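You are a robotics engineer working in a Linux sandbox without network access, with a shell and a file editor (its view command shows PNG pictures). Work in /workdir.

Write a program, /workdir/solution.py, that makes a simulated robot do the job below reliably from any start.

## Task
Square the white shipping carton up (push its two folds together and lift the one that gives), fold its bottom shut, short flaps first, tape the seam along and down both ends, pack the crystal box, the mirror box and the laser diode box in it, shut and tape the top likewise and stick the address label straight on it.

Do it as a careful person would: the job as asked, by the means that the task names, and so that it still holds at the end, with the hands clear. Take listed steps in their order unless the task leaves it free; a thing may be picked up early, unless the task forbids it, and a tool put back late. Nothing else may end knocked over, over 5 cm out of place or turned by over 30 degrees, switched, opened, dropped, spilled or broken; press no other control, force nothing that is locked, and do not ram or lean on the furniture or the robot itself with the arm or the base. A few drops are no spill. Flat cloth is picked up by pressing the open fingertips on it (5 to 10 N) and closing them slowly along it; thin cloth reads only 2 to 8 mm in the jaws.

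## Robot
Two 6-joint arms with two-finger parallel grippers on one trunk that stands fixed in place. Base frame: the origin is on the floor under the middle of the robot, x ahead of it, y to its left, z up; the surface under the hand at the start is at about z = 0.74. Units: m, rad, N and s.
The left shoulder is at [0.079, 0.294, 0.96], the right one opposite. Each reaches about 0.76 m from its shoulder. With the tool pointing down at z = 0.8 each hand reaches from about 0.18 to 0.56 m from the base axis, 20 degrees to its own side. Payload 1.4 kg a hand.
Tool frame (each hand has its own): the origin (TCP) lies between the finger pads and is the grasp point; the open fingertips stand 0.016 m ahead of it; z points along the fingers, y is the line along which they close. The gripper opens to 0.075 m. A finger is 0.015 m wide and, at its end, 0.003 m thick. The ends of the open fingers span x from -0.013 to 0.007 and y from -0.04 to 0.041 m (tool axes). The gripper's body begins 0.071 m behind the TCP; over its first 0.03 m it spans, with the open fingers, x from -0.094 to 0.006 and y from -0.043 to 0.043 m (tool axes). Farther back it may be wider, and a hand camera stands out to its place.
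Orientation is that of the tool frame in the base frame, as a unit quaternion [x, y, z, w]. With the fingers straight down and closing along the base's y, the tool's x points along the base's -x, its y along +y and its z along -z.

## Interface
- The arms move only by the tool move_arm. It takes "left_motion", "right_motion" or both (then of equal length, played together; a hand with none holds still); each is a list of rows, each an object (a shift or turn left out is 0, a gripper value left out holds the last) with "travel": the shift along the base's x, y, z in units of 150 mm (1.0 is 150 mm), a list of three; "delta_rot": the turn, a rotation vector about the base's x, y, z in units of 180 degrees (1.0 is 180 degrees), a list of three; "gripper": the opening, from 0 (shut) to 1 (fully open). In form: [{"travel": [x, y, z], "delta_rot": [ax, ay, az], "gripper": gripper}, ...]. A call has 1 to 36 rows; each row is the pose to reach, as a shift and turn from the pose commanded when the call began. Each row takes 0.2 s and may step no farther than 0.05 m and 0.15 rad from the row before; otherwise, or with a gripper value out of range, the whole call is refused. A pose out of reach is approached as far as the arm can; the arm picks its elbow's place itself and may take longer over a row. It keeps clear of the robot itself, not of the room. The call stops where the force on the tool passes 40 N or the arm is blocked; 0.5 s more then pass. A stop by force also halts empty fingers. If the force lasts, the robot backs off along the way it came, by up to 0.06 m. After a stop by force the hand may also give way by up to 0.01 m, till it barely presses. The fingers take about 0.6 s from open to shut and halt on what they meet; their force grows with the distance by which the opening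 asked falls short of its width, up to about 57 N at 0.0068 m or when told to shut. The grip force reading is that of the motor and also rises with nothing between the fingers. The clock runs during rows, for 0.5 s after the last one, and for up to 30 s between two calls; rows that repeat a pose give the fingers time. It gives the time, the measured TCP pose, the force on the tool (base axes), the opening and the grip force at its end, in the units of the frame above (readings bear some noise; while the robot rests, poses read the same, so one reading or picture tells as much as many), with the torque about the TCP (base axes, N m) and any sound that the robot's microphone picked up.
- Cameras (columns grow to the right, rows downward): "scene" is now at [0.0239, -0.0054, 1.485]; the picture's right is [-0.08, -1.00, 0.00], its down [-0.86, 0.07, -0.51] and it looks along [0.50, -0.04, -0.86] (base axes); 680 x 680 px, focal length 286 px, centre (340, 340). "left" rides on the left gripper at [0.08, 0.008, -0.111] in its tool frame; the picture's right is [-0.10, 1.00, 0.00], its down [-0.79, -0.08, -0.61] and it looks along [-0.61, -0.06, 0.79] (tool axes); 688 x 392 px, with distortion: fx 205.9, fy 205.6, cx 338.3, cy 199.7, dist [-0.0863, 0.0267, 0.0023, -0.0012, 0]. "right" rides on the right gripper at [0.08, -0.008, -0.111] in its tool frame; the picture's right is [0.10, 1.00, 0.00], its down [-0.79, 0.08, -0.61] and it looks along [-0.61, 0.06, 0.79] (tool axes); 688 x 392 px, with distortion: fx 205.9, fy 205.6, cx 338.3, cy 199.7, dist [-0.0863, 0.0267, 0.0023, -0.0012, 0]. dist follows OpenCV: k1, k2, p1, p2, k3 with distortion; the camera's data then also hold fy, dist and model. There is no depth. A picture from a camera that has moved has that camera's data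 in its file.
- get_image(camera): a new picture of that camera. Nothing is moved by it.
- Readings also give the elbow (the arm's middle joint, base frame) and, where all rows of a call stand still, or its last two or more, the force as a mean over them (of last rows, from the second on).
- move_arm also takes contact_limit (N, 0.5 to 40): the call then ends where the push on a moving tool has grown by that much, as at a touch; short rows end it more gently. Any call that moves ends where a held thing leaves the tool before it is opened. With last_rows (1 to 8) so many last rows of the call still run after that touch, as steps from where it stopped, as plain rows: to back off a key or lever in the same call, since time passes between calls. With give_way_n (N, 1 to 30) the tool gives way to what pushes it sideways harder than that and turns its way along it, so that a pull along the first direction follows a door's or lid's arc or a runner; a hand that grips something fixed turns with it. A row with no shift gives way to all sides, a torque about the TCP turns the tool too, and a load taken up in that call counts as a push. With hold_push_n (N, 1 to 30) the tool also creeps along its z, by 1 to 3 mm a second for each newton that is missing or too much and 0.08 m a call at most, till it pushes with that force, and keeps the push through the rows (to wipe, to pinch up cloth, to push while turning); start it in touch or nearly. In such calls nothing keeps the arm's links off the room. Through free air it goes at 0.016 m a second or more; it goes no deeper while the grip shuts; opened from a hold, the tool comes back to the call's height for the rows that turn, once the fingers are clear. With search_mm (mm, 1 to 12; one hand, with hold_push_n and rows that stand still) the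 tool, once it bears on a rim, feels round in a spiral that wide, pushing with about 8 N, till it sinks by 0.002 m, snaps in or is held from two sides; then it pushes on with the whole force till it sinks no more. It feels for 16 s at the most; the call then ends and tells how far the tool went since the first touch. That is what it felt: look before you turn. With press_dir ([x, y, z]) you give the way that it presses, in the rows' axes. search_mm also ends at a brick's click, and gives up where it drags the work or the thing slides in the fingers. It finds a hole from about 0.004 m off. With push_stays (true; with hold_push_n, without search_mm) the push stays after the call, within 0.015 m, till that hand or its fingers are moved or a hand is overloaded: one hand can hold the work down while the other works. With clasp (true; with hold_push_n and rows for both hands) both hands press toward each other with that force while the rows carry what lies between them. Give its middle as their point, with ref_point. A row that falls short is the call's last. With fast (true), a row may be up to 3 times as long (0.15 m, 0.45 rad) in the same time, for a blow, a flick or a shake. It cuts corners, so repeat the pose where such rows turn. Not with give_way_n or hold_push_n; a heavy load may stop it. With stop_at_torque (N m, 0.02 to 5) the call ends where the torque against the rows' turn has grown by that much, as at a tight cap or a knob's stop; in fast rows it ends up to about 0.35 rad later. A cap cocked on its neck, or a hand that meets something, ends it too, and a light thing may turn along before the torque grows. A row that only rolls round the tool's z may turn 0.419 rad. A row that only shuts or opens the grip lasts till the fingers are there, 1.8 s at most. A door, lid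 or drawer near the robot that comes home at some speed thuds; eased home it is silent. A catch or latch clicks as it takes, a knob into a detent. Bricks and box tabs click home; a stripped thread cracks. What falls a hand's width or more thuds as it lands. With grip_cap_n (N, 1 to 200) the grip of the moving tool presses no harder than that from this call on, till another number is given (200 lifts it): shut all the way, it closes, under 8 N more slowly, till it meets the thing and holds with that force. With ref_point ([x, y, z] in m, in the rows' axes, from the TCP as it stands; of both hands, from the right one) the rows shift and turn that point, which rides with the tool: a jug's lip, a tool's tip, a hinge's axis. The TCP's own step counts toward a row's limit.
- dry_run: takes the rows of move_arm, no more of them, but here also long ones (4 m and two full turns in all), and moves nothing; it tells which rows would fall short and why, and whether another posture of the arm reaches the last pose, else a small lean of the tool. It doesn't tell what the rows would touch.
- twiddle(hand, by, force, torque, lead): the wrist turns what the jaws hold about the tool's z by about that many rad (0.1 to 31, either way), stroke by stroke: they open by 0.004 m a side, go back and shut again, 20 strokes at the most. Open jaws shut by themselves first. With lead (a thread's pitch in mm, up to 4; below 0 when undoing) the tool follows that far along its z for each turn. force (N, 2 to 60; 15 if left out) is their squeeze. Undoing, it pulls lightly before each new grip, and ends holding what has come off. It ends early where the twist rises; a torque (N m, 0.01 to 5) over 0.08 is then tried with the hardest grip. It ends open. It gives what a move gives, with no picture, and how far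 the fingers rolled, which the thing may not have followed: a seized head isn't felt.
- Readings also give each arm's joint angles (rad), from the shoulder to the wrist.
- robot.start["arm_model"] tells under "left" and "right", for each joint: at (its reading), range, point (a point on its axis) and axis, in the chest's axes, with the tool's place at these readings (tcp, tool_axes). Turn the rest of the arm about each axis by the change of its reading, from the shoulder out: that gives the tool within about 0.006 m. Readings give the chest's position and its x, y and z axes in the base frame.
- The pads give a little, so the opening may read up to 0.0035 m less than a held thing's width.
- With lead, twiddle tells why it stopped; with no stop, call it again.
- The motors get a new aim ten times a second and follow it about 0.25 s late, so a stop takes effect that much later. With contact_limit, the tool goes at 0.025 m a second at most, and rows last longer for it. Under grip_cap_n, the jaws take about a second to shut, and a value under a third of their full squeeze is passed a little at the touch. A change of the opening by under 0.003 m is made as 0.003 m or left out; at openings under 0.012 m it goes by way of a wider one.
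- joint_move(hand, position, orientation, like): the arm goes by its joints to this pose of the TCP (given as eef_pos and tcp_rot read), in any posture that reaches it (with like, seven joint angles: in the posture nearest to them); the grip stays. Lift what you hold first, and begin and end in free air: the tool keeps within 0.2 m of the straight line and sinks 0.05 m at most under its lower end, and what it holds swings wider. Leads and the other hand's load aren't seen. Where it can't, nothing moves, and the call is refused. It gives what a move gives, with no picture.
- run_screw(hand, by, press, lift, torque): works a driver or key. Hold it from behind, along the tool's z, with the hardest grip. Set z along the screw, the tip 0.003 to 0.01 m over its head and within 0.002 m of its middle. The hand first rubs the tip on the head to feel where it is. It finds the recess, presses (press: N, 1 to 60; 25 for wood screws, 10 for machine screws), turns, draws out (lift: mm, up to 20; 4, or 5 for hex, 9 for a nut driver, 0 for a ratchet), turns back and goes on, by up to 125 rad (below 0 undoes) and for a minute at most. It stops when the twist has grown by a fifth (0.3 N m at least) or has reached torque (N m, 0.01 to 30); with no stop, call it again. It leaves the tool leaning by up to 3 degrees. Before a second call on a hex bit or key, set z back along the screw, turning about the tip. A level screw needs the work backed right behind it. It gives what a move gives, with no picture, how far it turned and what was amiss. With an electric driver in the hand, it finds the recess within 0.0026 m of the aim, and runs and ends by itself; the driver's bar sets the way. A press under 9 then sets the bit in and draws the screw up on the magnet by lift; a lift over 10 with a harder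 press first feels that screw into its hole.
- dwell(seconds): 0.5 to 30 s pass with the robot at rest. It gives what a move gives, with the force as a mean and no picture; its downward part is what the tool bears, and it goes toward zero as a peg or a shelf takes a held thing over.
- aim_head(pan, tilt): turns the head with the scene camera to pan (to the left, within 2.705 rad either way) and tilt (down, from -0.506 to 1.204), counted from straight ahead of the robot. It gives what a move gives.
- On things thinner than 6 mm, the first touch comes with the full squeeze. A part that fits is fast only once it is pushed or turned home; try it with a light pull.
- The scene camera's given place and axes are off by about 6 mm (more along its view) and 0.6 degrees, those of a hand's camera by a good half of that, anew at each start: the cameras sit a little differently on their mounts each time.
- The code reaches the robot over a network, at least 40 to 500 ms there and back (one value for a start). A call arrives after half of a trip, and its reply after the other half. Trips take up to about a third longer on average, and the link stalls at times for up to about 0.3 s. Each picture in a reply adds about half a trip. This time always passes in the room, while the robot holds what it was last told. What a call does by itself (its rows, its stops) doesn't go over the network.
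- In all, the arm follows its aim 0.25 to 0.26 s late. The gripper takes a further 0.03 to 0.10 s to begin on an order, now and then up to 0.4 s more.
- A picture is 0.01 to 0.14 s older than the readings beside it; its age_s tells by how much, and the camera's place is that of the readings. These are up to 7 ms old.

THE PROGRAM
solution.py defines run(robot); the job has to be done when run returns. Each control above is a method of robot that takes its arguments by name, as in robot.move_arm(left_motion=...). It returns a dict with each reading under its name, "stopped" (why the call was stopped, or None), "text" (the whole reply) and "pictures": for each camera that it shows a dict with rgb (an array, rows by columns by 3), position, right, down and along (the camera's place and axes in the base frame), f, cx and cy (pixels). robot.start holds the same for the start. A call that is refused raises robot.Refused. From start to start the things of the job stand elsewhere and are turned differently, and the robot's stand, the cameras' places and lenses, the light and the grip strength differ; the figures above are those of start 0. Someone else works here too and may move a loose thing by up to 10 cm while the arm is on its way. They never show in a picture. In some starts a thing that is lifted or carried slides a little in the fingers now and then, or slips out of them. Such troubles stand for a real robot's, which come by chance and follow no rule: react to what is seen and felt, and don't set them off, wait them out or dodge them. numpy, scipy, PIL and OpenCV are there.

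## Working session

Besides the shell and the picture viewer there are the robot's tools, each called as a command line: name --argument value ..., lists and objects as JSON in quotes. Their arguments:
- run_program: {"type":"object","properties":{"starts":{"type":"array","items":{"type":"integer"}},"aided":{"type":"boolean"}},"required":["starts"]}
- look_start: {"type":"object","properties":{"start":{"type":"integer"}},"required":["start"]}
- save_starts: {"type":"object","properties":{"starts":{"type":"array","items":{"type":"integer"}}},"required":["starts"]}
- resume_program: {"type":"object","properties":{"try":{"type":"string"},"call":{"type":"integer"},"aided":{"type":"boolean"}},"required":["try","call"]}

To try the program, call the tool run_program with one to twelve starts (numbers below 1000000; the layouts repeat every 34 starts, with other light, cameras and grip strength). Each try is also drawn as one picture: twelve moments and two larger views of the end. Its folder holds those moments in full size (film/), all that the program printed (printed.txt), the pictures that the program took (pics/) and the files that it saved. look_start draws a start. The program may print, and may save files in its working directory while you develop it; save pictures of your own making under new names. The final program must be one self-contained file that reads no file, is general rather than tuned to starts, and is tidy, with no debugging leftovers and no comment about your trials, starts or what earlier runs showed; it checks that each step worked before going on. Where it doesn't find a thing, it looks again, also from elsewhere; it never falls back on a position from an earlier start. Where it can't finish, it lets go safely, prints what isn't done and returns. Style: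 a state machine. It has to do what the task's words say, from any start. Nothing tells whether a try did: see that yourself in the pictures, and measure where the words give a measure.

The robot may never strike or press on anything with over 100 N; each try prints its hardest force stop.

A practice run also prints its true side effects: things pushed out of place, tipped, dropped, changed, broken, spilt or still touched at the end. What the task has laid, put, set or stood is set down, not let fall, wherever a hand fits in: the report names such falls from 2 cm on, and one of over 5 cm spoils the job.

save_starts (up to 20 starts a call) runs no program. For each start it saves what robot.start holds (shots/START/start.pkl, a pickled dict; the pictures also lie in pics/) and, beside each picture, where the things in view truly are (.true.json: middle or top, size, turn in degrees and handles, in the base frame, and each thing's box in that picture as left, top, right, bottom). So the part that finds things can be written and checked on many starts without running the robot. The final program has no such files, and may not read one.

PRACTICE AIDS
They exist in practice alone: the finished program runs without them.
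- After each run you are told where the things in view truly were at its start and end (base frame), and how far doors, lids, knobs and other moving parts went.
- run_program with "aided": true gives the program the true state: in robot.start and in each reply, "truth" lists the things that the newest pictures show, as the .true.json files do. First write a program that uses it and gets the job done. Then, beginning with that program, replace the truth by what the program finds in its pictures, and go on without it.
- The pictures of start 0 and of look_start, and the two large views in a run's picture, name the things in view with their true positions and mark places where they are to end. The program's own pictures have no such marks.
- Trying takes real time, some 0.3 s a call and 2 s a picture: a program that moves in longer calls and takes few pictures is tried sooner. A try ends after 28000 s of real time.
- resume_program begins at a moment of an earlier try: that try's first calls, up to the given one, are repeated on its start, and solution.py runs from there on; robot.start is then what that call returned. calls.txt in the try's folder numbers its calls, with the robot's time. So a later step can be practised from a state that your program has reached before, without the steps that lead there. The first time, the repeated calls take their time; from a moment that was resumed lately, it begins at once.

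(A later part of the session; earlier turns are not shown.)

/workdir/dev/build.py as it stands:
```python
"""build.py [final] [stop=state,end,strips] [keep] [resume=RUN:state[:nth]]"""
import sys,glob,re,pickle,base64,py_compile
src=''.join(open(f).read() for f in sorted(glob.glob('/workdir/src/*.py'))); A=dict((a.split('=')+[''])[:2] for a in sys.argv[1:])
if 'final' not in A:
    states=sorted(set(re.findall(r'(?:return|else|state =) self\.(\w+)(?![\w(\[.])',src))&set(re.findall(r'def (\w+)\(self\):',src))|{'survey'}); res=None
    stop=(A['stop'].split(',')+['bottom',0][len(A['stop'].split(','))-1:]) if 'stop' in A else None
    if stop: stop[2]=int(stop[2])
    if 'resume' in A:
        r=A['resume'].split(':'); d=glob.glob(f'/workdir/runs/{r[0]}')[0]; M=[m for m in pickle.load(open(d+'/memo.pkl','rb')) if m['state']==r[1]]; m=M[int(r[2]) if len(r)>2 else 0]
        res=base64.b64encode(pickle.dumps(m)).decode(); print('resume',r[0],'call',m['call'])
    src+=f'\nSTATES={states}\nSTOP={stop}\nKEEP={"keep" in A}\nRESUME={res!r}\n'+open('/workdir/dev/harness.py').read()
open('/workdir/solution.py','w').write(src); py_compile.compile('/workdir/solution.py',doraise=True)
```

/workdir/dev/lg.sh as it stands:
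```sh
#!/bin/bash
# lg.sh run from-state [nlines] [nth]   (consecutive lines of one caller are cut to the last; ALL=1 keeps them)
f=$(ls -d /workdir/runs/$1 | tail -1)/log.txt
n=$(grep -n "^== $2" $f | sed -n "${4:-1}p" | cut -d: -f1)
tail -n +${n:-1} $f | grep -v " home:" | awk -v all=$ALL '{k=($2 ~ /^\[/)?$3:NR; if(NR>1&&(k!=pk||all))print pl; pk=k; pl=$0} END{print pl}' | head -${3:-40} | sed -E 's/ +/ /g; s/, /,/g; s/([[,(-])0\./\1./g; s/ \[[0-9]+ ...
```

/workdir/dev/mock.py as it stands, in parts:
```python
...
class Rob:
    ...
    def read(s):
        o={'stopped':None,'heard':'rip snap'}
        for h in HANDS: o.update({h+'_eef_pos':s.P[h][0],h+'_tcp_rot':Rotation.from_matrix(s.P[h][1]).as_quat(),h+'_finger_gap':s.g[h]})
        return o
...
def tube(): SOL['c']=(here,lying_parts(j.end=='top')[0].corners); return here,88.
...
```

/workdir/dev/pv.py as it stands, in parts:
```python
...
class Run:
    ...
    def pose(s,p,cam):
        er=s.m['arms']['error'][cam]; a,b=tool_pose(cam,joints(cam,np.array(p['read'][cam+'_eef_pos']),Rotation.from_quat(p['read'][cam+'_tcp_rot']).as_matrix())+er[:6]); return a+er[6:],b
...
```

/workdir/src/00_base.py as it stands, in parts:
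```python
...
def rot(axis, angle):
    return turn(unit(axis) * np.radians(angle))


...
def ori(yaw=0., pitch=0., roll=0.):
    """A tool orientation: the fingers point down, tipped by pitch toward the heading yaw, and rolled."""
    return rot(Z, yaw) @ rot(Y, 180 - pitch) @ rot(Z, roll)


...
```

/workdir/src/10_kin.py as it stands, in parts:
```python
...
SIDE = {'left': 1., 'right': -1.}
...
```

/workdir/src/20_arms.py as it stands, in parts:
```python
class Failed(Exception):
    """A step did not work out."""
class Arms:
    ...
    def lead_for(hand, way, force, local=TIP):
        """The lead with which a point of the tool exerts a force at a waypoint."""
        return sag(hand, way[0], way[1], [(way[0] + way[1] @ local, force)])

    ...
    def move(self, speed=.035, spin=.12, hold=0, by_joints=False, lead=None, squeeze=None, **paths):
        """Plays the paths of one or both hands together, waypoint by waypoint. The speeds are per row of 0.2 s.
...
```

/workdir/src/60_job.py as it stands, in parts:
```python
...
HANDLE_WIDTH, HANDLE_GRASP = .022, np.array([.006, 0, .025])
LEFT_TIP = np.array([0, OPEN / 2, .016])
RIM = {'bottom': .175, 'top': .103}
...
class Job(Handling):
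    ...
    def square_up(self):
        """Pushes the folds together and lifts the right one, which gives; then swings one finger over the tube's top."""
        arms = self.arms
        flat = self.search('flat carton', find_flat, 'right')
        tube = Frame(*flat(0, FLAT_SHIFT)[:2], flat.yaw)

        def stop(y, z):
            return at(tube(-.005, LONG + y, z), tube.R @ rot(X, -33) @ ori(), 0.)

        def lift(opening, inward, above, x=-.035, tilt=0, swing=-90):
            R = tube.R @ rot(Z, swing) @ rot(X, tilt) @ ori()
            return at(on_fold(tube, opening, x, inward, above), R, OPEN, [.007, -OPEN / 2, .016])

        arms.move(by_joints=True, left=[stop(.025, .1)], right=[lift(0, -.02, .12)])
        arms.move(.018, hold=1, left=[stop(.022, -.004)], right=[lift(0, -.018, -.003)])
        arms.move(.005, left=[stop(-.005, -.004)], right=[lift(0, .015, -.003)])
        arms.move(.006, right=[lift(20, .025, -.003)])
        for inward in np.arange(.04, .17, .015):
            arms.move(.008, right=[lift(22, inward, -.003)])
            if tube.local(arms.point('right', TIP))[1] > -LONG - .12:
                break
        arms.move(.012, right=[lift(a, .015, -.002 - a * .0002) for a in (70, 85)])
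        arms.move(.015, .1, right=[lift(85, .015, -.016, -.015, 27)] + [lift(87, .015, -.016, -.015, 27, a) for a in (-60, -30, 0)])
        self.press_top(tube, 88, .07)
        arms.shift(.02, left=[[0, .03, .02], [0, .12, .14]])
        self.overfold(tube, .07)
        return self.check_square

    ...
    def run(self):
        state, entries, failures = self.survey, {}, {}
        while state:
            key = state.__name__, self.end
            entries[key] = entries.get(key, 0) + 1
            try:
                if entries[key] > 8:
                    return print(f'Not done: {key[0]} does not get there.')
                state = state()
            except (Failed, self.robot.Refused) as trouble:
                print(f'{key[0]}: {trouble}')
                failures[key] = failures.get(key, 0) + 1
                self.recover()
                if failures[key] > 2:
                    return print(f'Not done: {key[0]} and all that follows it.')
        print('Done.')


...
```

```bash
cd /workdir; ALL=1 dev/lg.sh '063_start0' square_up 22 | tail -18; dev/lg.sh '063_start0' check_square 70
```

```text
 80 :961 l e[0,3,2] F[0,-1,-2] g0 r e[4,-14,4] F[0,3,-3] g75 | C[.423,-.076,.742] y-91 w2
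 81 :962 r e[2,-27,-5] a5 F[0,4,1] g75 | C[.423,-.075,.754] y-91 t7 w2
 82 :964 r e[2,-41,-5] a8 F[0,6,1] g75 | C[.423,-.073,.756] y-91 t7 w2
 83 :964 r e[2,-52,-4] a10 F[1,8,-1] g75 | C[.424,-.071,.756] y-91 t7 w2
 84 :964 r e[3,-60,-4] a12 F[1,9,-1] g75 | C[.425,-.064,.756] y-91 t7 w2
 85 :964 r e[2,-70,-3] a14 F[1,11,-1] g75 | C[.426,-.059,.756] y-91 t8 w2
 86 :964 r e[0,-75,-4] a15 F[1,12,-1] g75 | C[.427,-.05,.756] y-92 t7 w2
 87 :964 r e[-2,-85,-4] a18 F[1,13,-1] g75 | C[.427,-.045,.756] y-93 t7 w2
 88 :964 r e[-4,-91,-3] a19 F[1,14,-2] g75 m19 | C[.428,-.038,.757] y-93 t8 w2
 89 :967 r e[-4,-81,1] a17 F[1,13,-4] g75 m18 | C[.428,-.032,.781] y-93 t21 w2
 90 :968 r e[4,-79,-6] a18 F[0,14,-6] g75 | C[.436,-.031,.784] y-89 t22 w2
 91 :976 r e[-20,-76,-29] a20 F[1,10,-2] g75 | C[.428,-.034,.777] y-93 t17 w2
 92 :970 l e[-1,-1,-3] F[0,1,1] g0 | C[.423,.035,.761] y-92 t5 w2
 93 :982 r e[-8,2,-19] F[0,0,-1] g75 | C[.423,.035,.761] y-92 t5 w2
 95 :984 r e[1,1,-2] F[0,0,1] g75 | C[.423,.035,.761] y-92 t5 w2
 96 :985 r e[2,0,-2] F[0,0,1] g75 | C[.423,.035,.761] y-92 t5 w2
== check_square bottom call 97 t 158 | C[.423,.035,.761] y-92 t5 w2
 ? find_tube False None T(.423,.035,-2.0)
== check_square bottom call 97 t 158 | C[.423,.035,.761] y-92 t5 w2
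 ? find_tube False None T(.423,.035,-2.0)
 99 :753 r e[-1,1,0] F[0,0,0] g75 m9 | C[.423,.035,.761] y-92 t5 w2
 ? find_tube False None T(.423,.035,-2.0)
 ? find_tube False None T(.423,.035,-2.0)
 103 :753 r e[0,1,0] F[0,0,0] g75 m9 | C[.423,.035,.761] y-92 t5 w2
 ? find_tube False None T(.423,.035,-2.0)
 ? find_tube False None T(.423,.035,-2.0)
!! check_square Failed('the opened carton is not to be seen')
 107 :1094 l e[0,0,0] F[0,0,-1] g20 m14 | C[.423,.035,.761] y-92 t5 w2
 108 :1095 l e[20,-1,0] F[0,1,-1] g20 m-3 | C[.423,.035,.761] y-92 t5 w2
 110 :1094 r e[0,0,0] F[0,0,1] g75 m9 | C[.423,.035,.761] y-92 t5 w2
 111 :1095 r e[30,-33,-1] a11 F[0,0,0] g75 m-10 | C[.423,.035,.761] y-92 t5 w2
== check_square bottom call 112 t 175 | C[.423,.035,.761] y-92 t5 w2
 ? find_tube False None T(.423,.035,-2.0)
 114 :753 r e[0,1,-1] F[0,0,1] g75 m9 | C[.423,.035,.761] y-92 t5 w2
 ? find_tube False None T(.423,.035,-2.0)
 ? find_tube False None T(.423,.035,-2.0)
 118 :753 r e[2,1,2] F[0,0,-1] g75 m9 | C[.423,.035,.761] y-92 t5 w2
 ? find_tube False None T(.423,.035,-2.0)
 ? find_tube False None T(.423,.035,-2.0)
!! check_square Failed('the opened carton is not to be seen')
 122 :1094 l e[-1,0,-1] F[0,0,-2] g40 m14 | C[.423,.035,.761] y-92 t5 w2
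 123 :1095 l e[20,3,0] a5 F[0,0,-1] g40 m-4 | C[.423,.035,.761] y-92 t5 w2
 125 :1094 r e[0,0,0] F[0,0,2] g75 m9 | C[.423,.035,.761] y-92 t5 w2
 126 :1095 r e[28,-33,-1] a10 F[0,0,1] g75 m-10 | C[.423,.035,.761] y-92 t5 w2
== check_square bottom call 127 t 191 | C[.423,.035,.761] y-92 t5 w2
 ? find_tube False None T(.423,.035,-2.0)
 129 :753 r e[-1,1,0] F[0,0,0] g75 m9 | C[.423,.035,.761] y-92 t5 w2
 ? find_tube False None T(.423,.035,-2.0)
 ? find_tube False None T(.423,.035,-2.0)
 133 :753 r e[1,1,2] F[0,0,-1] g75 m9 | C[.423,.035,.761] y-92 t5 w2
 ? find_tube False None T(.423,.035,-2.0)
 ? find_tube False None T(.423,.035,-2.0)
!! check_square Failed('the opened carton is not to be seen')
 137 :1094 l e[0,0,0] F[0,0,-2] g60 m13 | C[.423,.035,.761] y-92 t5 w2
 138 :1095 l e[19,0,-1] a5 F[0,0,0] g60 m-4 | C[.423,.035,.761] y-92 t5 w2
 140 :1094 r e[0,0,0] F[0,0,1] g75 m9 | C[.423,.035,.761] y-92 t5 w2
 141 :1095 r e[33,-33,-1] a11 F[0,0,0] g75 m-10 | C[.423,.035,.761] y-92 t5 w2
END C[.423,.035,.761] y-92 t5 w2 {'left': [-.8,1.4,-.8,5.3,3.6,1.1,21.3,-3.5,-.4],'right': [-.1,-1.6,1.0,-2.7,.6,.3,-6.9,-2.7,-3.9]}
```

```bash
cd /workdir; python3 - <<'E'
p='src/60_job.py'; s=open(p).read()
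a=s.index("        arms.move(.006, right=[lift(20, .025"); b=s.index("        arms.move(.015, .1, right=[lift(85")
s=s[:a]+'''        for force in (6, 9, 12, 15, 18, 21, 5):
            ways = {'left': stop(0, -.004), 'right': lift(12, 0, -.003)}
            arms.move(.008, hold=1, lead={h: arms.lead_for(h, way, tube.R @ [0, -SIDE[h] * force, 0]) for h, way in ways.items()},
                      **{h: [way] for h, way in ways.items()})
        arms.move(.008, left=[stop(-.005, -.004)], right=[lift(20, .02, -.006), lift(35, .018, -.009)])
        if (arms.goal['right'][0] - arms.pose('right')[0]) @ tube.R[:, 1] > .03:
            arms.move(.01, left=[stop(0, 0), stop(.03, .02)], right=[lift(0, .01, 0), lift(0, -.02, 0)])
            raise Failed('the fold did not give')
        arms.move(.01, left=[stop(-.003, -.003)], right=[lift(a, .015, -.002 - a * .0002) for a in (50, 70, 85)])
'''+s[b:]
s=s.replace("rot(X, tilt) @ ori()\n","rot(X, tilt) @ ori(0, np.interp(opening, (20, 60), (12, 0)))\n").replace("rot(X, -33)","rot(X, -40)")
s=s.replace("failures[key] > 2","failures[key] > RETRIES").replace("LEFT_TIP = ","RETRIES = 0\nLEFT_TIP = ")
open(p,'w').write(s)
E
python3 dev/build.py keep resume=057_start0:square_up
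```

```text
resume 057_start0 call 76
```

resume_program --try "057_start0" --call 76 --aided true

```text
start 0: the program ran to its end; ended at 134 s after 17 calls; force stops 0; side effects: none; picture: runs/064_start0/film.png
truly, at the start (base frame, m): white shipping carton middle [0.437, -0.125, 0.742], turned -103.0 degrees; crystal box middle [0.468, 0.185, 0.757], turned 37.0 degrees; white shipping carton inside top [0.394, -0.115, 0.818], turned -103.0 degrees; mirror box middle [0.447, 0.085, 0.757], turned 26.0 degrees; laser diode box middle [0.326, 0.143, 0.755], turned 22.0 degrees; address label middle [0.585, 0.142, 0.815], turned -89.0 degrees; white shipping carton front bottom flap middle [0.35, -0.105, 0.742], turned to 0.0 degrees (shut 90.0, open 0.0); white shipping carton left bottom flap middle [0.362, -0.072, 0.748], turned to 0.0 degrees (shut 90.0, open 0.0); white shipping carton back bottom flap middle [0.316, -0.251, 0.751], turned to 0.0 degrees (shut 90.0, open 0.0); white shipping carton left wall middle [0.445, -0.091, 0.748], turned to 2.0 degrees (shut 90.0, open 0.0); white shipping carton back wall middle [0.403, -0.271, 0.751], turned to 178.0 degrees (shut 90.0, open 0.0); white shipping carton left top flap middle [0.528, -0.11, 0.748], turned to 0.0 degrees (shut 90.0, open 0.0); white shipping carton front top flap middle [0.523, -0.145, 0.742], turned to 0.0 degrees (shut 90.0, open 0.0); white shipping carton back top flap middle [0.489, -0.291, 0.751], turned to 0.0 degrees (shut 90.0, open 0.0); label feeder middle [0.611, 0.142, 0.777], turned -89.0 degrees
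truly, at the end (base frame, m): white shipping carton middle [0.423, -0.086, 0.742], turned -90.0 degrees; crystal box middle [0.468, 0.185, 0.757], turned 37.0 degrees; white shipping carton inside top [0.379, -0.086, 0.818], turned -90.0 degrees; mirror box middle [0.392, 0.297, 0.757], turned 1.0 degrees; laser diode box middle [0.326, 0.143, 0.755], turned 22.0 degrees; address label middle [0.585, 0.142, 0.815], turned -89.0 degrees; red tape gun middle [0.38, -0.548, 0.769], turned -110.0 degrees; white shipping carton right bottom flap middle [0.338, -0.271, 0.745], turned to 0.3 degrees (shut 90.0, open 0.0); white shipping carton back bottom flap middle [0.334, -0.236, 0.751], turned to 0.0 degrees (shut 90.0, open 0.0); white shipping carton back wall middle [0.423, -0.236, 0.751], turned to 178.0 degrees (shut 90.0, open 0.0); white shipping carton left bottom flap middle [0.339, -0.051, 0.748], turned to -0.0 degrees (shut 90.0, open 0.0)
truly, parts that move: white shipping carton front bottom flap turns from 90 (shut) to 0 (open) degrees: 0 at the start, 0 to 0.7 on the way, 0.5 at the end; white shipping carton left bottom flap turns from 90 (shut) to 0 (open) degrees: 0 at the start, -0.1 to 0 on the way, -0 at the end; white shipping carton back bottom flap turns from 90 (shut) to 0 (open) degrees: 0 at the start, 0 to 0 on the way, 0 at the end; white shipping carton left wall turns from 90 (shut) to 0 (open) degrees: 2 at the start, 2 to 17.7 on the way, 2 at the end; white shipping carton back wall turns from 90 (shut) to 0 (open) degrees: 178 at the start, 162.3 to 178 on the way, 178 at the end; white shipping carton left top flap turns from 90 (shut) to 0 (open) degrees: 0 at the start, 0 to 0 on the way, 0 at the end; white shipping carton front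 top flap turns from 90 (shut) to 0 (open) degrees: 0 at the start, 0 to 0.4 on the way, 0.3 at the end; white shipping carton back top flap turns from 90 (shut) to 0 (open) degrees: 0 at the start, 0 to 0.1 on the way, 0.1 at the end
square_up: the arm was stopped (stopped in row 2 (right hand): the arm was blocked; the commanded pose is now the measured one)
Not done: square_up and all that follows it.
```

```bash
cd /workdir; ALL=1 dev/lg.sh '064_start0' square_up 21 | tail -17; grep -q "== check_sq" runs/064_start0/log.txt && dev/lg.sh '064_start0' check_square 70
```

```text
 ? find_flat (.423,-.149,-.4) T(.423,-.076,-1.0)
 78 :960 l e[-1,3,2] F[0,-1,-1] g0 r e[-1,-1,-3] F[0,0,1] g75 | C[.423,-.076,.742] y-91 w2
 79 :961 l e[1,1,2] F[0,-1,-1] g0 r e[3,0,3] F[0,0,-1] g75 | C[.423,-.076,.742] y-91 w2
 80 :962 l e[0,3,2] F[0,-2,-2] g0 r e[4,-16,3] F[0,2,-1] g75 | C[.423,-.076,.742] y-91 w2
 81 :965 l e[1,-2,3] F[0,-6,-1] g0 r e[0,1,-1] F[0,6,1] g75 | C[.421,-.074,.75] y-91 t4 w2
 82 :965 l e[1,-2,4] F[0,-10,-1] g0 r e[1,3,1] F[0,9,0] g75 | C[.422,-.072,.751] y-91 t4 w2
 83 :965 l e[2,-1,4] F[0,-13,-1] g0 r e[2,6,2] F[0,12,-1] g75 | C[.423,-.071,.751] y-91 t5 w2
 84 :965 l e[2,-3,5] F[0,-16,0] g0 r e[3,10,5] a5 F[0,15,-2] g75 | C[.424,-.071,.742] y-91 t1 w15
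 85 :965 l e[2,-4,5] F[0,-19,0] g0 r e[4,12,9] a6 F[1,18,-4] g75 | C[.424,-.071,.742] y-91 w16
 86 :965 l e[2,-5,6] F[0,-22,0] g0 r e[3,14,12] a7 F[1,21,-6] g75 | C[.424,-.071,.742] y-90 t1 w18
 87 :965 l e[0,0,0] F[0,0,0] g0 r e[0,0,0] F[0,0,0] g75 stopped in row 2 (right hand): the arm was blocked; the commanded pose is now the measured one | C[.424,-.072,.742
!! square_up Failed('the arm was stopped (stopped in row 2 (right hand): the arm was blocked; the commanded pose is now the measured one)')
 88 :1098 l e[2,-9,7] F[0,2,0] g20 | C[.423,-.086,.742] y-90 w2
 89 :1099 l e[-1,-7,1] F[0,3,1] g20 | C[.423,-.086,.742] y-90 w2
 91 :1098 r e[0,0,0] F[0,-2,0] g75 | C[.423,-.086,.742] y-90 w2
 92 :1099 r e[-3,14,-4] F[0,-2,2] g75 | C[.423,-.086,.742] y-90 w2
END C[.423,-.086,.742] y-90 w2 {'left': [-.8,1.4,-.8,5.3,3.6,1.1,21.3,-3.5,-.4],'right': [-.1,-1.6,1.0,-2.7,.6,.3,-6.9,-2.7,-3.9]}
```

```bash
cd /workdir; python3 - <<'E'
p='src/60_job.py'; s=open(p).read()
s=s.replace('''        for force in (6, 9, 12, 15, 18, 21, 5):
            ways = {'left': stop(0, -.004), 'right': lift(12, 0, -.003)}
            arms.move(.008, hold=1, lead''','''        for force, opening in ((6, 12), (17.5, 12), (7, 18)):
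            ways = {'left': stop(0, -.004), 'right': lift(opening, 0, -.003)}
            arms.move(.01, hold=1, lead''').replace("right=[lift(20, .02, -.006), lift(35, .018, -.009)])","right=[lift(35, .018, -.009)])")
open(p,'w').write(s)
E
python3 dev/build.py keep resume=057_start0:square_up
```

```text
resume 057_start0 call 76
```

resume_program --try "057_start0" --call 76 --aided true

```text
start 0: the program ran to its end; ended at 239 s after 68 calls; force stops 0; side effects: none; picture: runs/065_start0/film.png
truly, at the start (base frame, m): white shipping carton middle [0.437, -0.125, 0.742], turned -103.0 degrees; crystal box middle [0.468, 0.185, 0.757], turned 37.0 degrees; white shipping carton inside top [0.394, -0.115, 0.818], turned -103.0 degrees; mirror box middle [0.447, 0.085, 0.757], turned 26.0 degrees; laser diode box middle [0.326, 0.143, 0.755], turned 22.0 degrees; address label middle [0.585, 0.142, 0.815], turned -89.0 degrees; white shipping carton front bottom flap middle [0.35, -0.105, 0.742], turned to 0.0 degrees (shut 90.0, open 0.0); white shipping carton left bottom flap middle [0.362, -0.072, 0.748], turned to 0.0 degrees (shut 90.0, open 0.0); white shipping carton back bottom flap middle [0.316, -0.251, 0.751], turned to 0.0 degrees (shut 90.0, open 0.0); white shipping carton left wall middle [0.445, -0.091, 0.748], turned to 2.0 degrees (shut 90.0, open 0.0); white shipping carton back wall middle [0.403, -0.271, 0.751], turned to 178.0 degrees (shut 90.0, open 0.0); white shipping carton left top flap middle [0.528, -0.11, 0.748], turned to 0.0 degrees (shut 90.0, open 0.0); white shipping carton front top flap middle [0.523, -0.145, 0.742], turned to 0.0 degrees (shut 90.0, open 0.0); white shipping carton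 back top flap middle [0.489, -0.291, 0.751], turned to 0.0 degrees (shut 90.0, open 0.0); label feeder middle [0.611, 0.142, 0.777], turned -89.0 degrees
truly, at the end (base frame, m): white shipping carton middle [0.249, 0.112, 0.866], turned -41.0 degrees; crystal box middle [0.468, 0.185, 0.757], turned 37.0 degrees; white shipping carton inside top [0.3, 0.169, 0.911], turned -41.0 degrees; mirror box middle [0.392, 0.297, 0.757], turned 1.0 degrees; laser diode box middle [0.326, 0.143, 0.755], turned 22.0 degrees; address label middle [0.585, 0.142, 0.815], turned -89.0 degrees; white shipping carton left bottom flap middle [0.23, 0.227, 0.951], turned to 5.7 degrees (shut 90.0, open 0.0); white shipping carton left wall middle [0.228, 0.23, 0.866], turned to 76.4 degrees (shut 90.0, open 0.0); white shipping carton back bottom flap middle [0.377, 0.205, 0.955], turned to -7.0 degrees (shut 90.0, open 0.0); white shipping carton front bottom flap middle [0.249, 0.111, 0.955], turned to -1.3 degrees (shut 90.0, open 0.0); white shipping carton back wall middle [0.374, 0.201, 0.866], turned to 103.6 degrees (shut 90.0, open 0.0); white shipping carton left top flap middle [0.229, 0.23, 0.782], turned to 1.3 degrees (shut 90.0, open 0.0); white shipping carton right bottom flap middle [0.384, 0.099, 0.945], turned to 32.8 degrees (shut 90.0, open 0.0); white shipping carton back top flap middle [0.374, 0.201, 0.778], turned to -0.2 degrees (shut 90.0, open 0.0); white shipping carton front top flap middle [0.25, 0.112, 0.778], turned to 0.2 degrees (shut 90.0, open 0.0); red tape gun middle [0.38, -0.548, 0.769], turned -110.0 degrees
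truly, parts that move: white shipping carton front bottom flap turns from 90 (shut) to 0 (open) degrees: 0 at the start, -6.2 to 0.5 on the way, -1.3 at the end; white shipping carton left bottom flap turns from 90 (shut) to 0 (open) degrees: 0 at the start, 0 to 18.8 on the way, 5.7 at the end; white shipping carton back bottom flap turns from 90 (shut) to 0 (open) degrees: 0 at the start, -22.3 to 14.1 on the way, -7 at the end; white shipping carton left wall turns from 90 (shut) to 0 (open) degrees: 2 at the start, 2 to 135 on the way, 76.4 at the end; white shipping carton back wall turns from 90 (shut) to 0 (open) degrees: 178 at the start, 45 to 178 on the way, 103.6 at the end; white shipping carton left top flap turns from 90 (shut) to 0 (open) degrees: 0 at the start, 0 to 2.9 on the way, 1.3 at the end; white shipping carton front top flap turns from 90 (shut) to 0 (open) degrees: 0 at the start, 0 to 1.4 on the way, 0.2 at the end; white shipping carton back top flap turns from 90 (shut) to 0 (open) degrees: 0 at the start, -0.4 to 0.3 on the way, -0.2 at the end
tuck_long_flaps: the carton is not to be seen
Not done: tuck_long_flaps and all that follows it.
```

```bash
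cd /workdir; dev/lg.sh '065_start0' square_up 90 | tail -n +6
```

```text
 83 :965 l e[2,-2,4] F[0,-8,-1] g0 r e[0,4,0] F[0,7,0] g75 | C[.422,-.074,.742] y-91 w19
 84 :967 l e[3,8,2] F[0,-3,-2] g0 r e[1,-24,-3] a5 F[0,4,1] g75 | C[.422,-.071,.75] y-91 t4 w21
 85 :971 l e[3,6,1] F[0,-3,-2] g0 r e[1,-9,2] F[0,2,-2] g75 m18 | C[.423,-.072,.743] y-91 t1 w87
 86 :972 r e[0,-7,-1] F[0,2,-1] g75 | C[.427,-.072,.743] y-89 t1 w90
 87 :980 r e[1,0,2] F[0,1,-10] g75 | C[.427,-.072,.743] y-89 t1 w89
 88 :974 l e[-2,0,-4] F[0,1,1] g0 | C[.426,-.071,.742] y-89 w88
 89 :986 r e[-2,-6,7] F[0,3,-11] g74 | C[.421,-.075,.742] y-93 w135 let=3
 91 :988 r e[-1,2,-3] F[0,-1,1] g75 | C[.422,-.074,.742] y-93 w93
 92 :989 r e[2,-1,-1] F[0,0,1] g75 | C[.422,-.074,.742] y-93 w92
== check_square bottom call 93 t 157 | C[.422,-.074,.742] y-93 w92
 ? find_tube False ('(.422,-.077,-2.8)',93.7) T(.422,-.074,-3.0)
== stand_up bottom call 94 t 157 | C[.422,-.074,.742] y-93 w92
 ? find_tube False ('(.422,-.076,-2.8)',93.2) T(.422,-.074,-3.0)
 96 :1015 r e[0,2,0] F[0,0,0] g60 | C[.422,-.074,.742] y-93 w92
 97 :1016 r e[-1,0,1] F[2,0,-1] g60 | C[.422,-.074,.742] y-93 w92
 98 :1017 r e[3,2,10] F[2,0,-2] g3 | C[.424,-.071,.746] y-94 t5 w91 bab=-21
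 99 :1018 r e[7,4,5] F[-1,0,-1] g3 | C[.291,-.061,.852] y-90 t64 w91 bab=-7
 100 :1019 r e[2,3,7] F[0,0,-2] g3 | C[.322,-.061,.863] y-90 t79 w90 bab=5
 101 :1020 r e[9,4,15] F[0,0,-3] g3 | C[.34,-.061,.866] y-90 t88 w90 bab=14
 102 :1021 r e[3,1,4] F[0,0,-1] g40 | C[.319,-.062,.866] y-90 t90 w90
 103 :1022 r e[1,-1,-5] F[-1,0,1] g40 | C[.319,-.062,.866] y-90 t90 w90
 ? find_carton 0.175 up (.398,-.062,.3) T(.396,-.062,.0)
== fold_short_flaps bottom call 105 t 181 | C[.319,-.062,.866] y-90 t90 w90
 ? find_carton 0.175 up (.398,-.062,.3) T(.396,-.062,.0)
 107 :1040 l e[0,2,0] F[0,-1,0] g60 r e[-3,-2,-1] F[0,0,0] g0 m8 | C[.319,-.062,.866] y-90 t90 w90
 108 :1041 l e[2,0,3] F[0,-1,-1] g60 r e[-1,0,-1] F[0,0,0] g0 m10 | C[.319,-.062,.866] y-90 t90 w90
 115 :1042 l e[1,2,-2] F[0,-4,-1] g60 r e[0,4,4] F[0,3,-5] g0 | C[.322,-.057,.866] y-89 t90 w90 leb=4 rib=88
 116 :1043 l e[-3,0,-4] F[0,1,1] g60 r e[1,0,-3] F[0,0,1] g0 m3 | C[.321,-.046,.866] y-89 t90 w89 rib=43
 ? find_carton 0.175 up (.399,-.047,1.4) T(.397,-.045,1.0)
 119 :1040 l e[0,3,1] F[0,-1,-1] g0 r e[0,-1,2] F[0,1,-1] g60 m11 | C[.321,-.046,.866] y-89 t90 w89 rib=43
 120 :1041 l e[-1,2,0] F[0,0,0] g0 r e[1,-2,2] F[0,1,-1] g60 | C[.321,-.046,.866] y-89 t90 w89 rib=43
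 127 :1042 l e[10,-12,23] a5 F[1,-5,-12] g0 r e[-1,5,3] F[0,2,0] g60 | C[.305,-.05,.866] y-57 t90 w46 bab=-22 leb=11 rib=31 frb=-6
 128 :1043 l e[1,1,-4] F[0,0,1] g0 r e[0,1,-5] F[0,-1,2] g60 m7 | C[.289,.057,.883] y-79 t75 w76 bab=-16 leb=9 rib=32
== tuck_long_flaps bottom call 129 t 223 | C[.249,.112,.866] y-41 t90 w76 bab=-7 leb=6 rib=33
 ? find_carton 0.175 up None T(.299,.170,49.0)
 131 :753 r e[-1,2,-1] F[0,0,1] g60 m9 | C[.249,.112,.866] y-41 t90 w76 bab=-7 leb=6 rib=33
 ? find_carton 0.175 up None T(.299,.170,49.0)
 ? find_carton 0.175 up None T(.299,.170,49.0)
 135 :753 r e[1,0,0] F[0,0,0] g60 m9 | C[.249,.112,.866] y-41 t90 w76 bab=-7 leb=6 rib=33
 ? find_carton 0.175 up None T(.299,.170,49.0)
 ? find_carton 0.175 up None T(.299,.170,49.0)
!! tuck_long_flaps Failed('the carton is not to be seen')
 139 :1098 l e[0,0,0] F[0,0,-1] g20 m14 | C[.249,.112,.866] y-41 t90 w76 bab=-7 leb=6 rib=33
 140 :1099 l e[17,-1,-3] F[0,0,2] g20 m-3 | C[.249,.112,.866] y-41 t90 w76 bab=-7 leb=6 rib=33
 142 :1098 r e[0,0,0] F[0,0,2] g75 m9 | C[.249,.112,.866] y-41 t90 w76 bab=-7 leb=6 rib=33
 143 :1099 r e[30,-33,-2] a11 F[0,0,1] g75 m-10 | C[.249,.112,.866] y-41 t90 w76 bab=-7 leb=6 rib=33
END C[.249,.112,.866] y-41 t90 w76 bab=-7 leb=6 rib=33 {'left': [-.8,1.4,-.8,5.3,3.6,1.1,21.3,-3.5,-.4],'right': [-.1,-1.6,1.0,-2.7,.6,.3,-6.9,-2.7,-3.9]}
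```

```bash
cd /workdir; ls; wc -l src/*.py; cat src/00_base.py src/10_kin.py src/20_arms.py
```

```text
__pycache__
dev
pics
runs
shots
solution.py
src
start0
tab.py
   77 src/00_base.py
   62 src/10_kin.py
  169 src/20_arms.py
  206 src/30_view.py
  191 src/40_things.py
   80 src/50_hands.py
  336 src/60_job.py
 1121 total
"""Sets up a shipping carton, packs three boxes in it, tapes it shut and labels it, with two arms.

Lengths are in metres and angles in degrees, except joint angles (rad). The carton's own frame has
x across the seam (away from the robot), y along the seam (to the left) and z up.
"""
import cv2
import numpy as np
from scipy.optimize import least_squares
from scipy.spatial.transform import Rotation

X, Y, Z = np.eye(3)
TABLE = .74


def unit(v):
    return np.asarray(v, float) / np.linalg.norm(v)


def cap(v, most):
    return v * min(1., most / max(np.linalg.norm(v), 1e-9))


def wrap(angle, period=360.):
    return (angle + period / 2) % period - period / 2


def sin(angle):
    return np.sin(np.radians(angle))


def cos(angle):
    return np.cos(np.radians(angle))


def turn(rotvec):
    return Rotation.from_rotvec(rotvec).as_matrix()


def rotvec(R):
    return Rotation.from_matrix(R).as_rotvec()


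def rot(axis, angle):
    return turn(unit(axis) * np.radians(angle))


def heading(v):
    return np.degrees(np.arctan2(v[1], v[0]))


def ori(yaw=0., pitch=0., roll=0.):
    """A tool orientation: the fingers point down, tipped by pitch toward the heading yaw, and rolled."""
    return rot(Z, yaw) @ rot(Y, 180 - pitch) @ rot(Z, roll)


class Frame:
    """A place on or over the table with a heading; calling it turns local coordinates into base ones."""

    def __init__(self, x, y, yaw, z=TABLE):
        self.p, self.yaw, self.R = np.array([x, y, z], float), float(yaw), rot(Z, yaw)

    def __call__(self, x, y=None, z=0.):
        return self.p + np.asarray(x if y is None else [x, y, z], float) @ self.R.T

    def local(self, points):
        return (np.asarray(points) - self.p) @ self.R

    def raised(self, height):
        return Frame(*self.p[:2], self.yaw, self.p[2] + height)

    def off(self, other):
        return np.linalg.norm((self.p - other.p)[:2])

    @property
    def pose(self):
        return np.array([self.p[0], self.p[1], self.yaw])


# ---------------------------------------------------------------- the arms' geometry

HANDS = ('left', 'right')
SIDE = {'left': 1., 'right': -1.}
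OTHER = {'left': 'right', 'right': 'left'}
LIMITS = np.array([[-2.5, 2.5], [-1.536, 2.059], [.464, 3.054], [-1.536, 1.536], [-1.536, 1.536], [-2.059, 2.059]])
STIFFNESS = np.array([80., 80., 80., 6.3, 6.3, 6.3])
UPPER_ARM, FOREARM, WRIST, ELBOW_SET = .264, .25224, .074, .24018
STRETCH = .513
WRIST_TO_TCP = np.array([.044, 0, .1662])
OPEN = .075
TIP = np.array([0, 0, .016])


def shoulder(hand):
    return np.array([.06, .3 * SIDE[hand], .96])


def joints(hand, p, R):
    """The six joint angles for a tool pose. Where it is too far, the elbow reads less than straight."""
    w = p - R @ WRIST_TO_TCP - shoulder(hand)
    swing = np.arctan2(w[1], w[0])
    c, s = np.cos(swing), np.sin(swing)
    A = np.array([[c, s, 0], [-s, c, 0], [0, 0, 1]]) @ R
    dip = np.arctan2(-A[2, 2], A[0, 2])
    u, v = np.hypot(w[0], w[1]) - .02 - WRIST * np.cos(dip), w[2] + WRIST * np.sin(dip)
    far = np.hypot(u, v)
    d = np.clip(far, .03, STRETCH)
    lift = np.pi / 2 - np.arctan2(v, u) - np.arccos((UPPER_ARM ** 2 + d * d - FOREARM ** 2) / (2 * UPPER_ARM * d))
    bend = np.pi - np.arccos((UPPER_ARM ** 2 + FOREARM ** 2 - d * d) / (2 * UPPER_ARM * FOREARM)) + ELBOW_SET
    under = np.array([-np.sin(dip), 0, -np.cos(dip)])
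    return np.array([swing, lift, bend - 10 * max(far - STRETCH, 0), dip - lift - bend + np.pi / 2,
                     np.arcsin(np.clip(A[1, 2], -1, 1)), np.arctan2(-under @ A[:, 1], under @ A[:, 0])])


def tool_pose(hand, q):
    """The tool pose at these joint angles."""
    swing, lift, bend, pitch, yaw, roll = q
    dip, fore = pitch + lift + bend - np.pi / 2, lift + bend - ELBOW_SET
    u = .02 + UPPER_ARM * np.sin(lift) + FOREARM * np.sin(fore) + WRIST * np.cos(dip)
    v = UPPER_ARM * np.cos(lift) + FOREARM * np.cos(fore) - WRIST * np.sin(dip)
    A = turn(swing * Z)
    R = A @ turn((np.pi / 2 + dip) * Y) @ turn(-yaw * X) @ turn(roll * Z)
    return shoulder(hand) + A @ [u, 0, v] + R @ WRIST_TO_TCP, R


def sag(hand, p, R, loads):
    """How far the soft joints give at a pose under loads, each a (point, force on the tool)."""
    q = joints(hand, p, R)
    p, R = tool_pose(hand, q)
    torque = np.zeros(6)
    for i, nudge in enumerate(1e-4 * np.eye(6)):
        p1, R1 = tool_pose(hand, q + nudge)
        torque[i] = sum((p1 + R1 @ R.T @ (point - p) - point) @ force for point, force in loads) / 1e-4
    return torque / STIFFNESS


def at(point, R, grip=None, local=TIP):
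    """The waypoint that brings a point of the tool to a place."""
    return np.asarray(point, float) - R @ np.asarray(local, float), R, grip


class Failed(Exception):
    """A step did not work out."""


class Arms:
    """Moves the arms through waypoints (position, orientation, opening); None keeps a value.

    Waypoints are true poses: error holds how far each arm's joints and foot are from their readings.
    The joints are soft, so each arm is aimed beyond its waypoint by a lead, which takes up loads.
    """

    def __init__(self, robot):
        self.robot, self.last = robot, robot.start
        self.error = {h: np.zeros(9) for h in HANDS}
        self.aim = {h: self.reading(h) for h in HANDS}
        self.goal = dict(self.aim)
        self.lead = {h: np.zeros(6) for h in HANDS}
        self.grip = {h: None for h in HANDS}
        self.heard = ''

    def reading(self, hand):
        return np.array(self.last[hand + '_eef_pos']), Rotation.from_quat(self.last[hand + '_tcp_rot']).as_matrix()

    def pose(self, hand):
        p, R = tool_pose(hand, joints(hand, *self.reading(hand)) + self.error[hand][:6])
        return p + self.error[hand][6:], R

    def angles(self, hand, p, R, *_):
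        """What the joints read at a true pose."""
        return joints(hand, p - self.error[hand][6:], R) - self.error[hand][:6]

    def margin(self, hand, path):
        """How far (rad) the joints stay from their limits along a path; negative where it is out of reach."""
        q = np.array([self.angles(hand, *way) for way in path])
        return min((q - LIMITS[:, 0]).min(), (LIMITS[:, 1] - q).min())

    def easiest(self, hand, paths, enough=.12):
        """The first of the paths that the arm can follow with ease, or else the one that comes nearest to that."""
        return max(paths, key=lambda path: min(self.margin(hand, path), enough))

    def point(self, hand, local):
        p, R = self.pose(hand)
        return p + R @ local

    def gap(self, hand):
        return self.last[hand + '_finger_gap']

    def push(self, hand, local=(0, 0, 0)):
        """The force that a point of the tool exerts, judged by how far the joints stay behind their aim."""
        p, R = self.pose(hand)
        behind = joints(hand, *self.aim[hand]) - joints(hand, *self.reading(hand))
        per_newton = np.column_stack([sag(hand, p, R, [(p + R @ local, axis)]) for axis in (X, Y, Z)])
        weight = np.sqrt(STIFFNESS)
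        return np.linalg.lstsq(per_newton * weight[:, None], behind * weight, rcond=None)[0]

    @staticmethod
    def lead_for(hand, way, force, local=TIP):
        """The lead with which a point of the tool exerts a force at a waypoint."""
        return sag(hand, way[0], way[1], [(way[0] + way[1] @ local, force)])

    def rest(self, seconds):
        self.last = self.robot.dwell(seconds=seconds)

    def move(self, speed=.035, spin=.12, hold=0, by_joints=False, lead=None, squeeze=None, **paths):
        """Plays the paths of one or both hands together, waypoint by waypoint. The speeds are per row of 0.2 s.

        lead gives a hand's new lead, reached at the first waypoint; a hand that isn't named in it has none.
        """
        rows = {h: [] for h in paths}
        for i in range(max(map(len, paths.values()))):
            legs = {h: self._leg(h, path[i] if i < len(path) else (), (lead or {}).get(h, np.zeros(6)), by_joints)
                    for h, path in paths.items()}
            count = max(self._count(leg, speed, spin) for leg, _ in legs.values())
            for h, (leg, grip) in legs.items():
                rows[h] += [(*leg(k / count), grip) for k in range(1, count + 1)]
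        for h in rows:
            rows[h] += [rows[h][-1]] * hold
        self._send(rows, {} if squeeze is None else {'grip_cap_n': squeeze})

    def _leg(self, hand, way, lead, by_joints):
        """The aim as a function of the progress toward a waypoint, and the opening to ask for on the way."""
        (p0, R0), lead0 = self.goal[hand], self.lead[hand]
        p, R, grip = (tuple(way) + (None,) * 3)[:3]
        p, R = p0 if p is None else np.asarray(p, float), R0 if R is None else R
        q0, q1, twist = self.angles(hand, p0, R0), self.angles(hand, p, R), rotvec(R @ R0.T)

        def leg(t):
            q = q0 + t * (q1 - q0) if by_joints else self.angles(hand, p0 + t * (p - p0), turn(t * twist) @ R0)
            return tool_pose(hand, np.clip(q + lead0 + t * (lead - lead0), LIMITS[:, 0] + .015, LIMITS[:, 1] - .015))

        self.goal[hand], self.lead[hand] = (p, R), lead
        self.grip[hand] = self.grip[hand] if grip is None else grip
        return leg, self.grip[hand]

    @staticmethod
    def _count(leg, speed, spin):
        poses = [leg(t) for t in np.linspace(0, 1, 7)]
        return int(1 + sum(max(np.linalg.norm(b[0] - a[0]) / speed, np.linalg.norm(rotvec(b[1] @ a[1].T)) / spin)
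                           for a, b in zip(poses, poses[1:])))

    def _send(self, rows, options):
        """Sends the rows in as many calls as it takes, with steps put in where one would be too long."""
        rows, interrupted = list(zip(*([(h, *row) for row in hand_rows] for h, hand_rows in rows.items()))), 0
        self.heard = ''
        while rows:
            now, call, sent = dict(self.aim), {}, 0
            for _ in range(36):
                if sent == len(rows):
                    break
                steps = [(p - now[h][0], rotvec(R @ now[h][1].T)) for h, p, R, _ in rows[sent]]
                parts = int(1 + max(max(np.linalg.norm(s) / .049, np.linalg.norm(t) / .147) for s, t in steps))
                for (h, _, _, grip), (shift, twist) in zip(rows[sent], steps):
                    now[h] = now[h][0] + shift / parts, turn(twist / parts) @ now[h][1]
                    row = {'travel': ((now[h][0] - self.aim[h][0]) / .15).tolist(),
                           'delta_rot': (rotvec(now[h][1] @ self.aim[h][1].T) / np.pi).tolist()}
                    call.setdefault(h + '_motion', []).append(row if grip is None else {**row, 'gripper': grip / OPEN})
                sent += parts == 1
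            self.last = self.robot.move_arm(**call, **options)
            self.heard += str(self.last.get('heard', ''))
            stop = self.last['stopped'] or ' '.join(k for k in self.last if 'out of reach' in k)
            if not stop:
                self.aim, rows = now, rows[sent:]
                continue
            moved = [h for h, *_ in rows[0]]
            self.aim.update({h: self.reading(h) for h in moved})
            if 'held thing' in stop and interrupted < 2:
                rows = rows[min(range(sent or 1), key=lambda i: sum(
                    np.linalg.norm(p - self.aim[h][0]) for h, p, _, _ in rows[i])):]
                interrupted += 1
                continue
            self.slacken(*moved)
            raise Failed(f'the arm was stopped ({stop})')

    def slacken(self, *hands):
        """Takes where the hands are as their waypoints, so that the next move eases off from there."""
        for h in hands:
            self.goal[h] = self.pose(h)
            self.lead[h] = joints(h, *self.aim[h]) - joints(h, *self.reading(h))

    def track(self, most=12., again=0, speed=.015, spin=.08, **paths):
        """Follows the paths against resistance, adding to the lead what each waypoint is missed by.

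        No hand is led to push with more than about `most` newtons.
        """
        for i in range(max(map(len, paths.values())) + again):
            lead = {}
            for h in paths:
                lead[h] = self.lead[h]
                if i:
                    lead[h] = lead[h] + .8 * (self.angles(h, *self.goal[h]) - joints(h, *self.reading(h)))
                    lead[h] = np.clip(lead[h] * min(1., most / max(np.linalg.norm(self.push(h)), 1e-6)), -.3, .3)
            self.move(speed, spin, lead=lead, **{h: [path[min(i, len(path) - 1)]] for h, path in paths.items()})

    def shift(self, speed=.03, **shifts):
        """Moves hands from where they are by the given shifts, one after the other, and drops their leads."""
        self.slacken(*shifts)
        self.move(speed, **{h: [(self.goal[h][0] + s,) for s in np.reshape(shift, (-1, 3))] for h, shift in shifts.items()})

    def fingers(self, hand, grip, squeeze=None):
        self.move(hold=2, lead={hand: self.lead[hand]}, squeeze=squeeze, **{hand: [(None, None, grip)]})

    def resync(self, *hands):
        """At rest in free air the hands are where they are aimed; this clears what a stop has left over."""
        for h in hands:
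            p, R = self.reading(h)
            if np.linalg.norm(p - self.aim[h][0]) > .008 or np.linalg.norm(rotvec(R @ self.aim[h][1].T)) > .035:
                self.aim[h] = p, R
                self.slacken(h)
```

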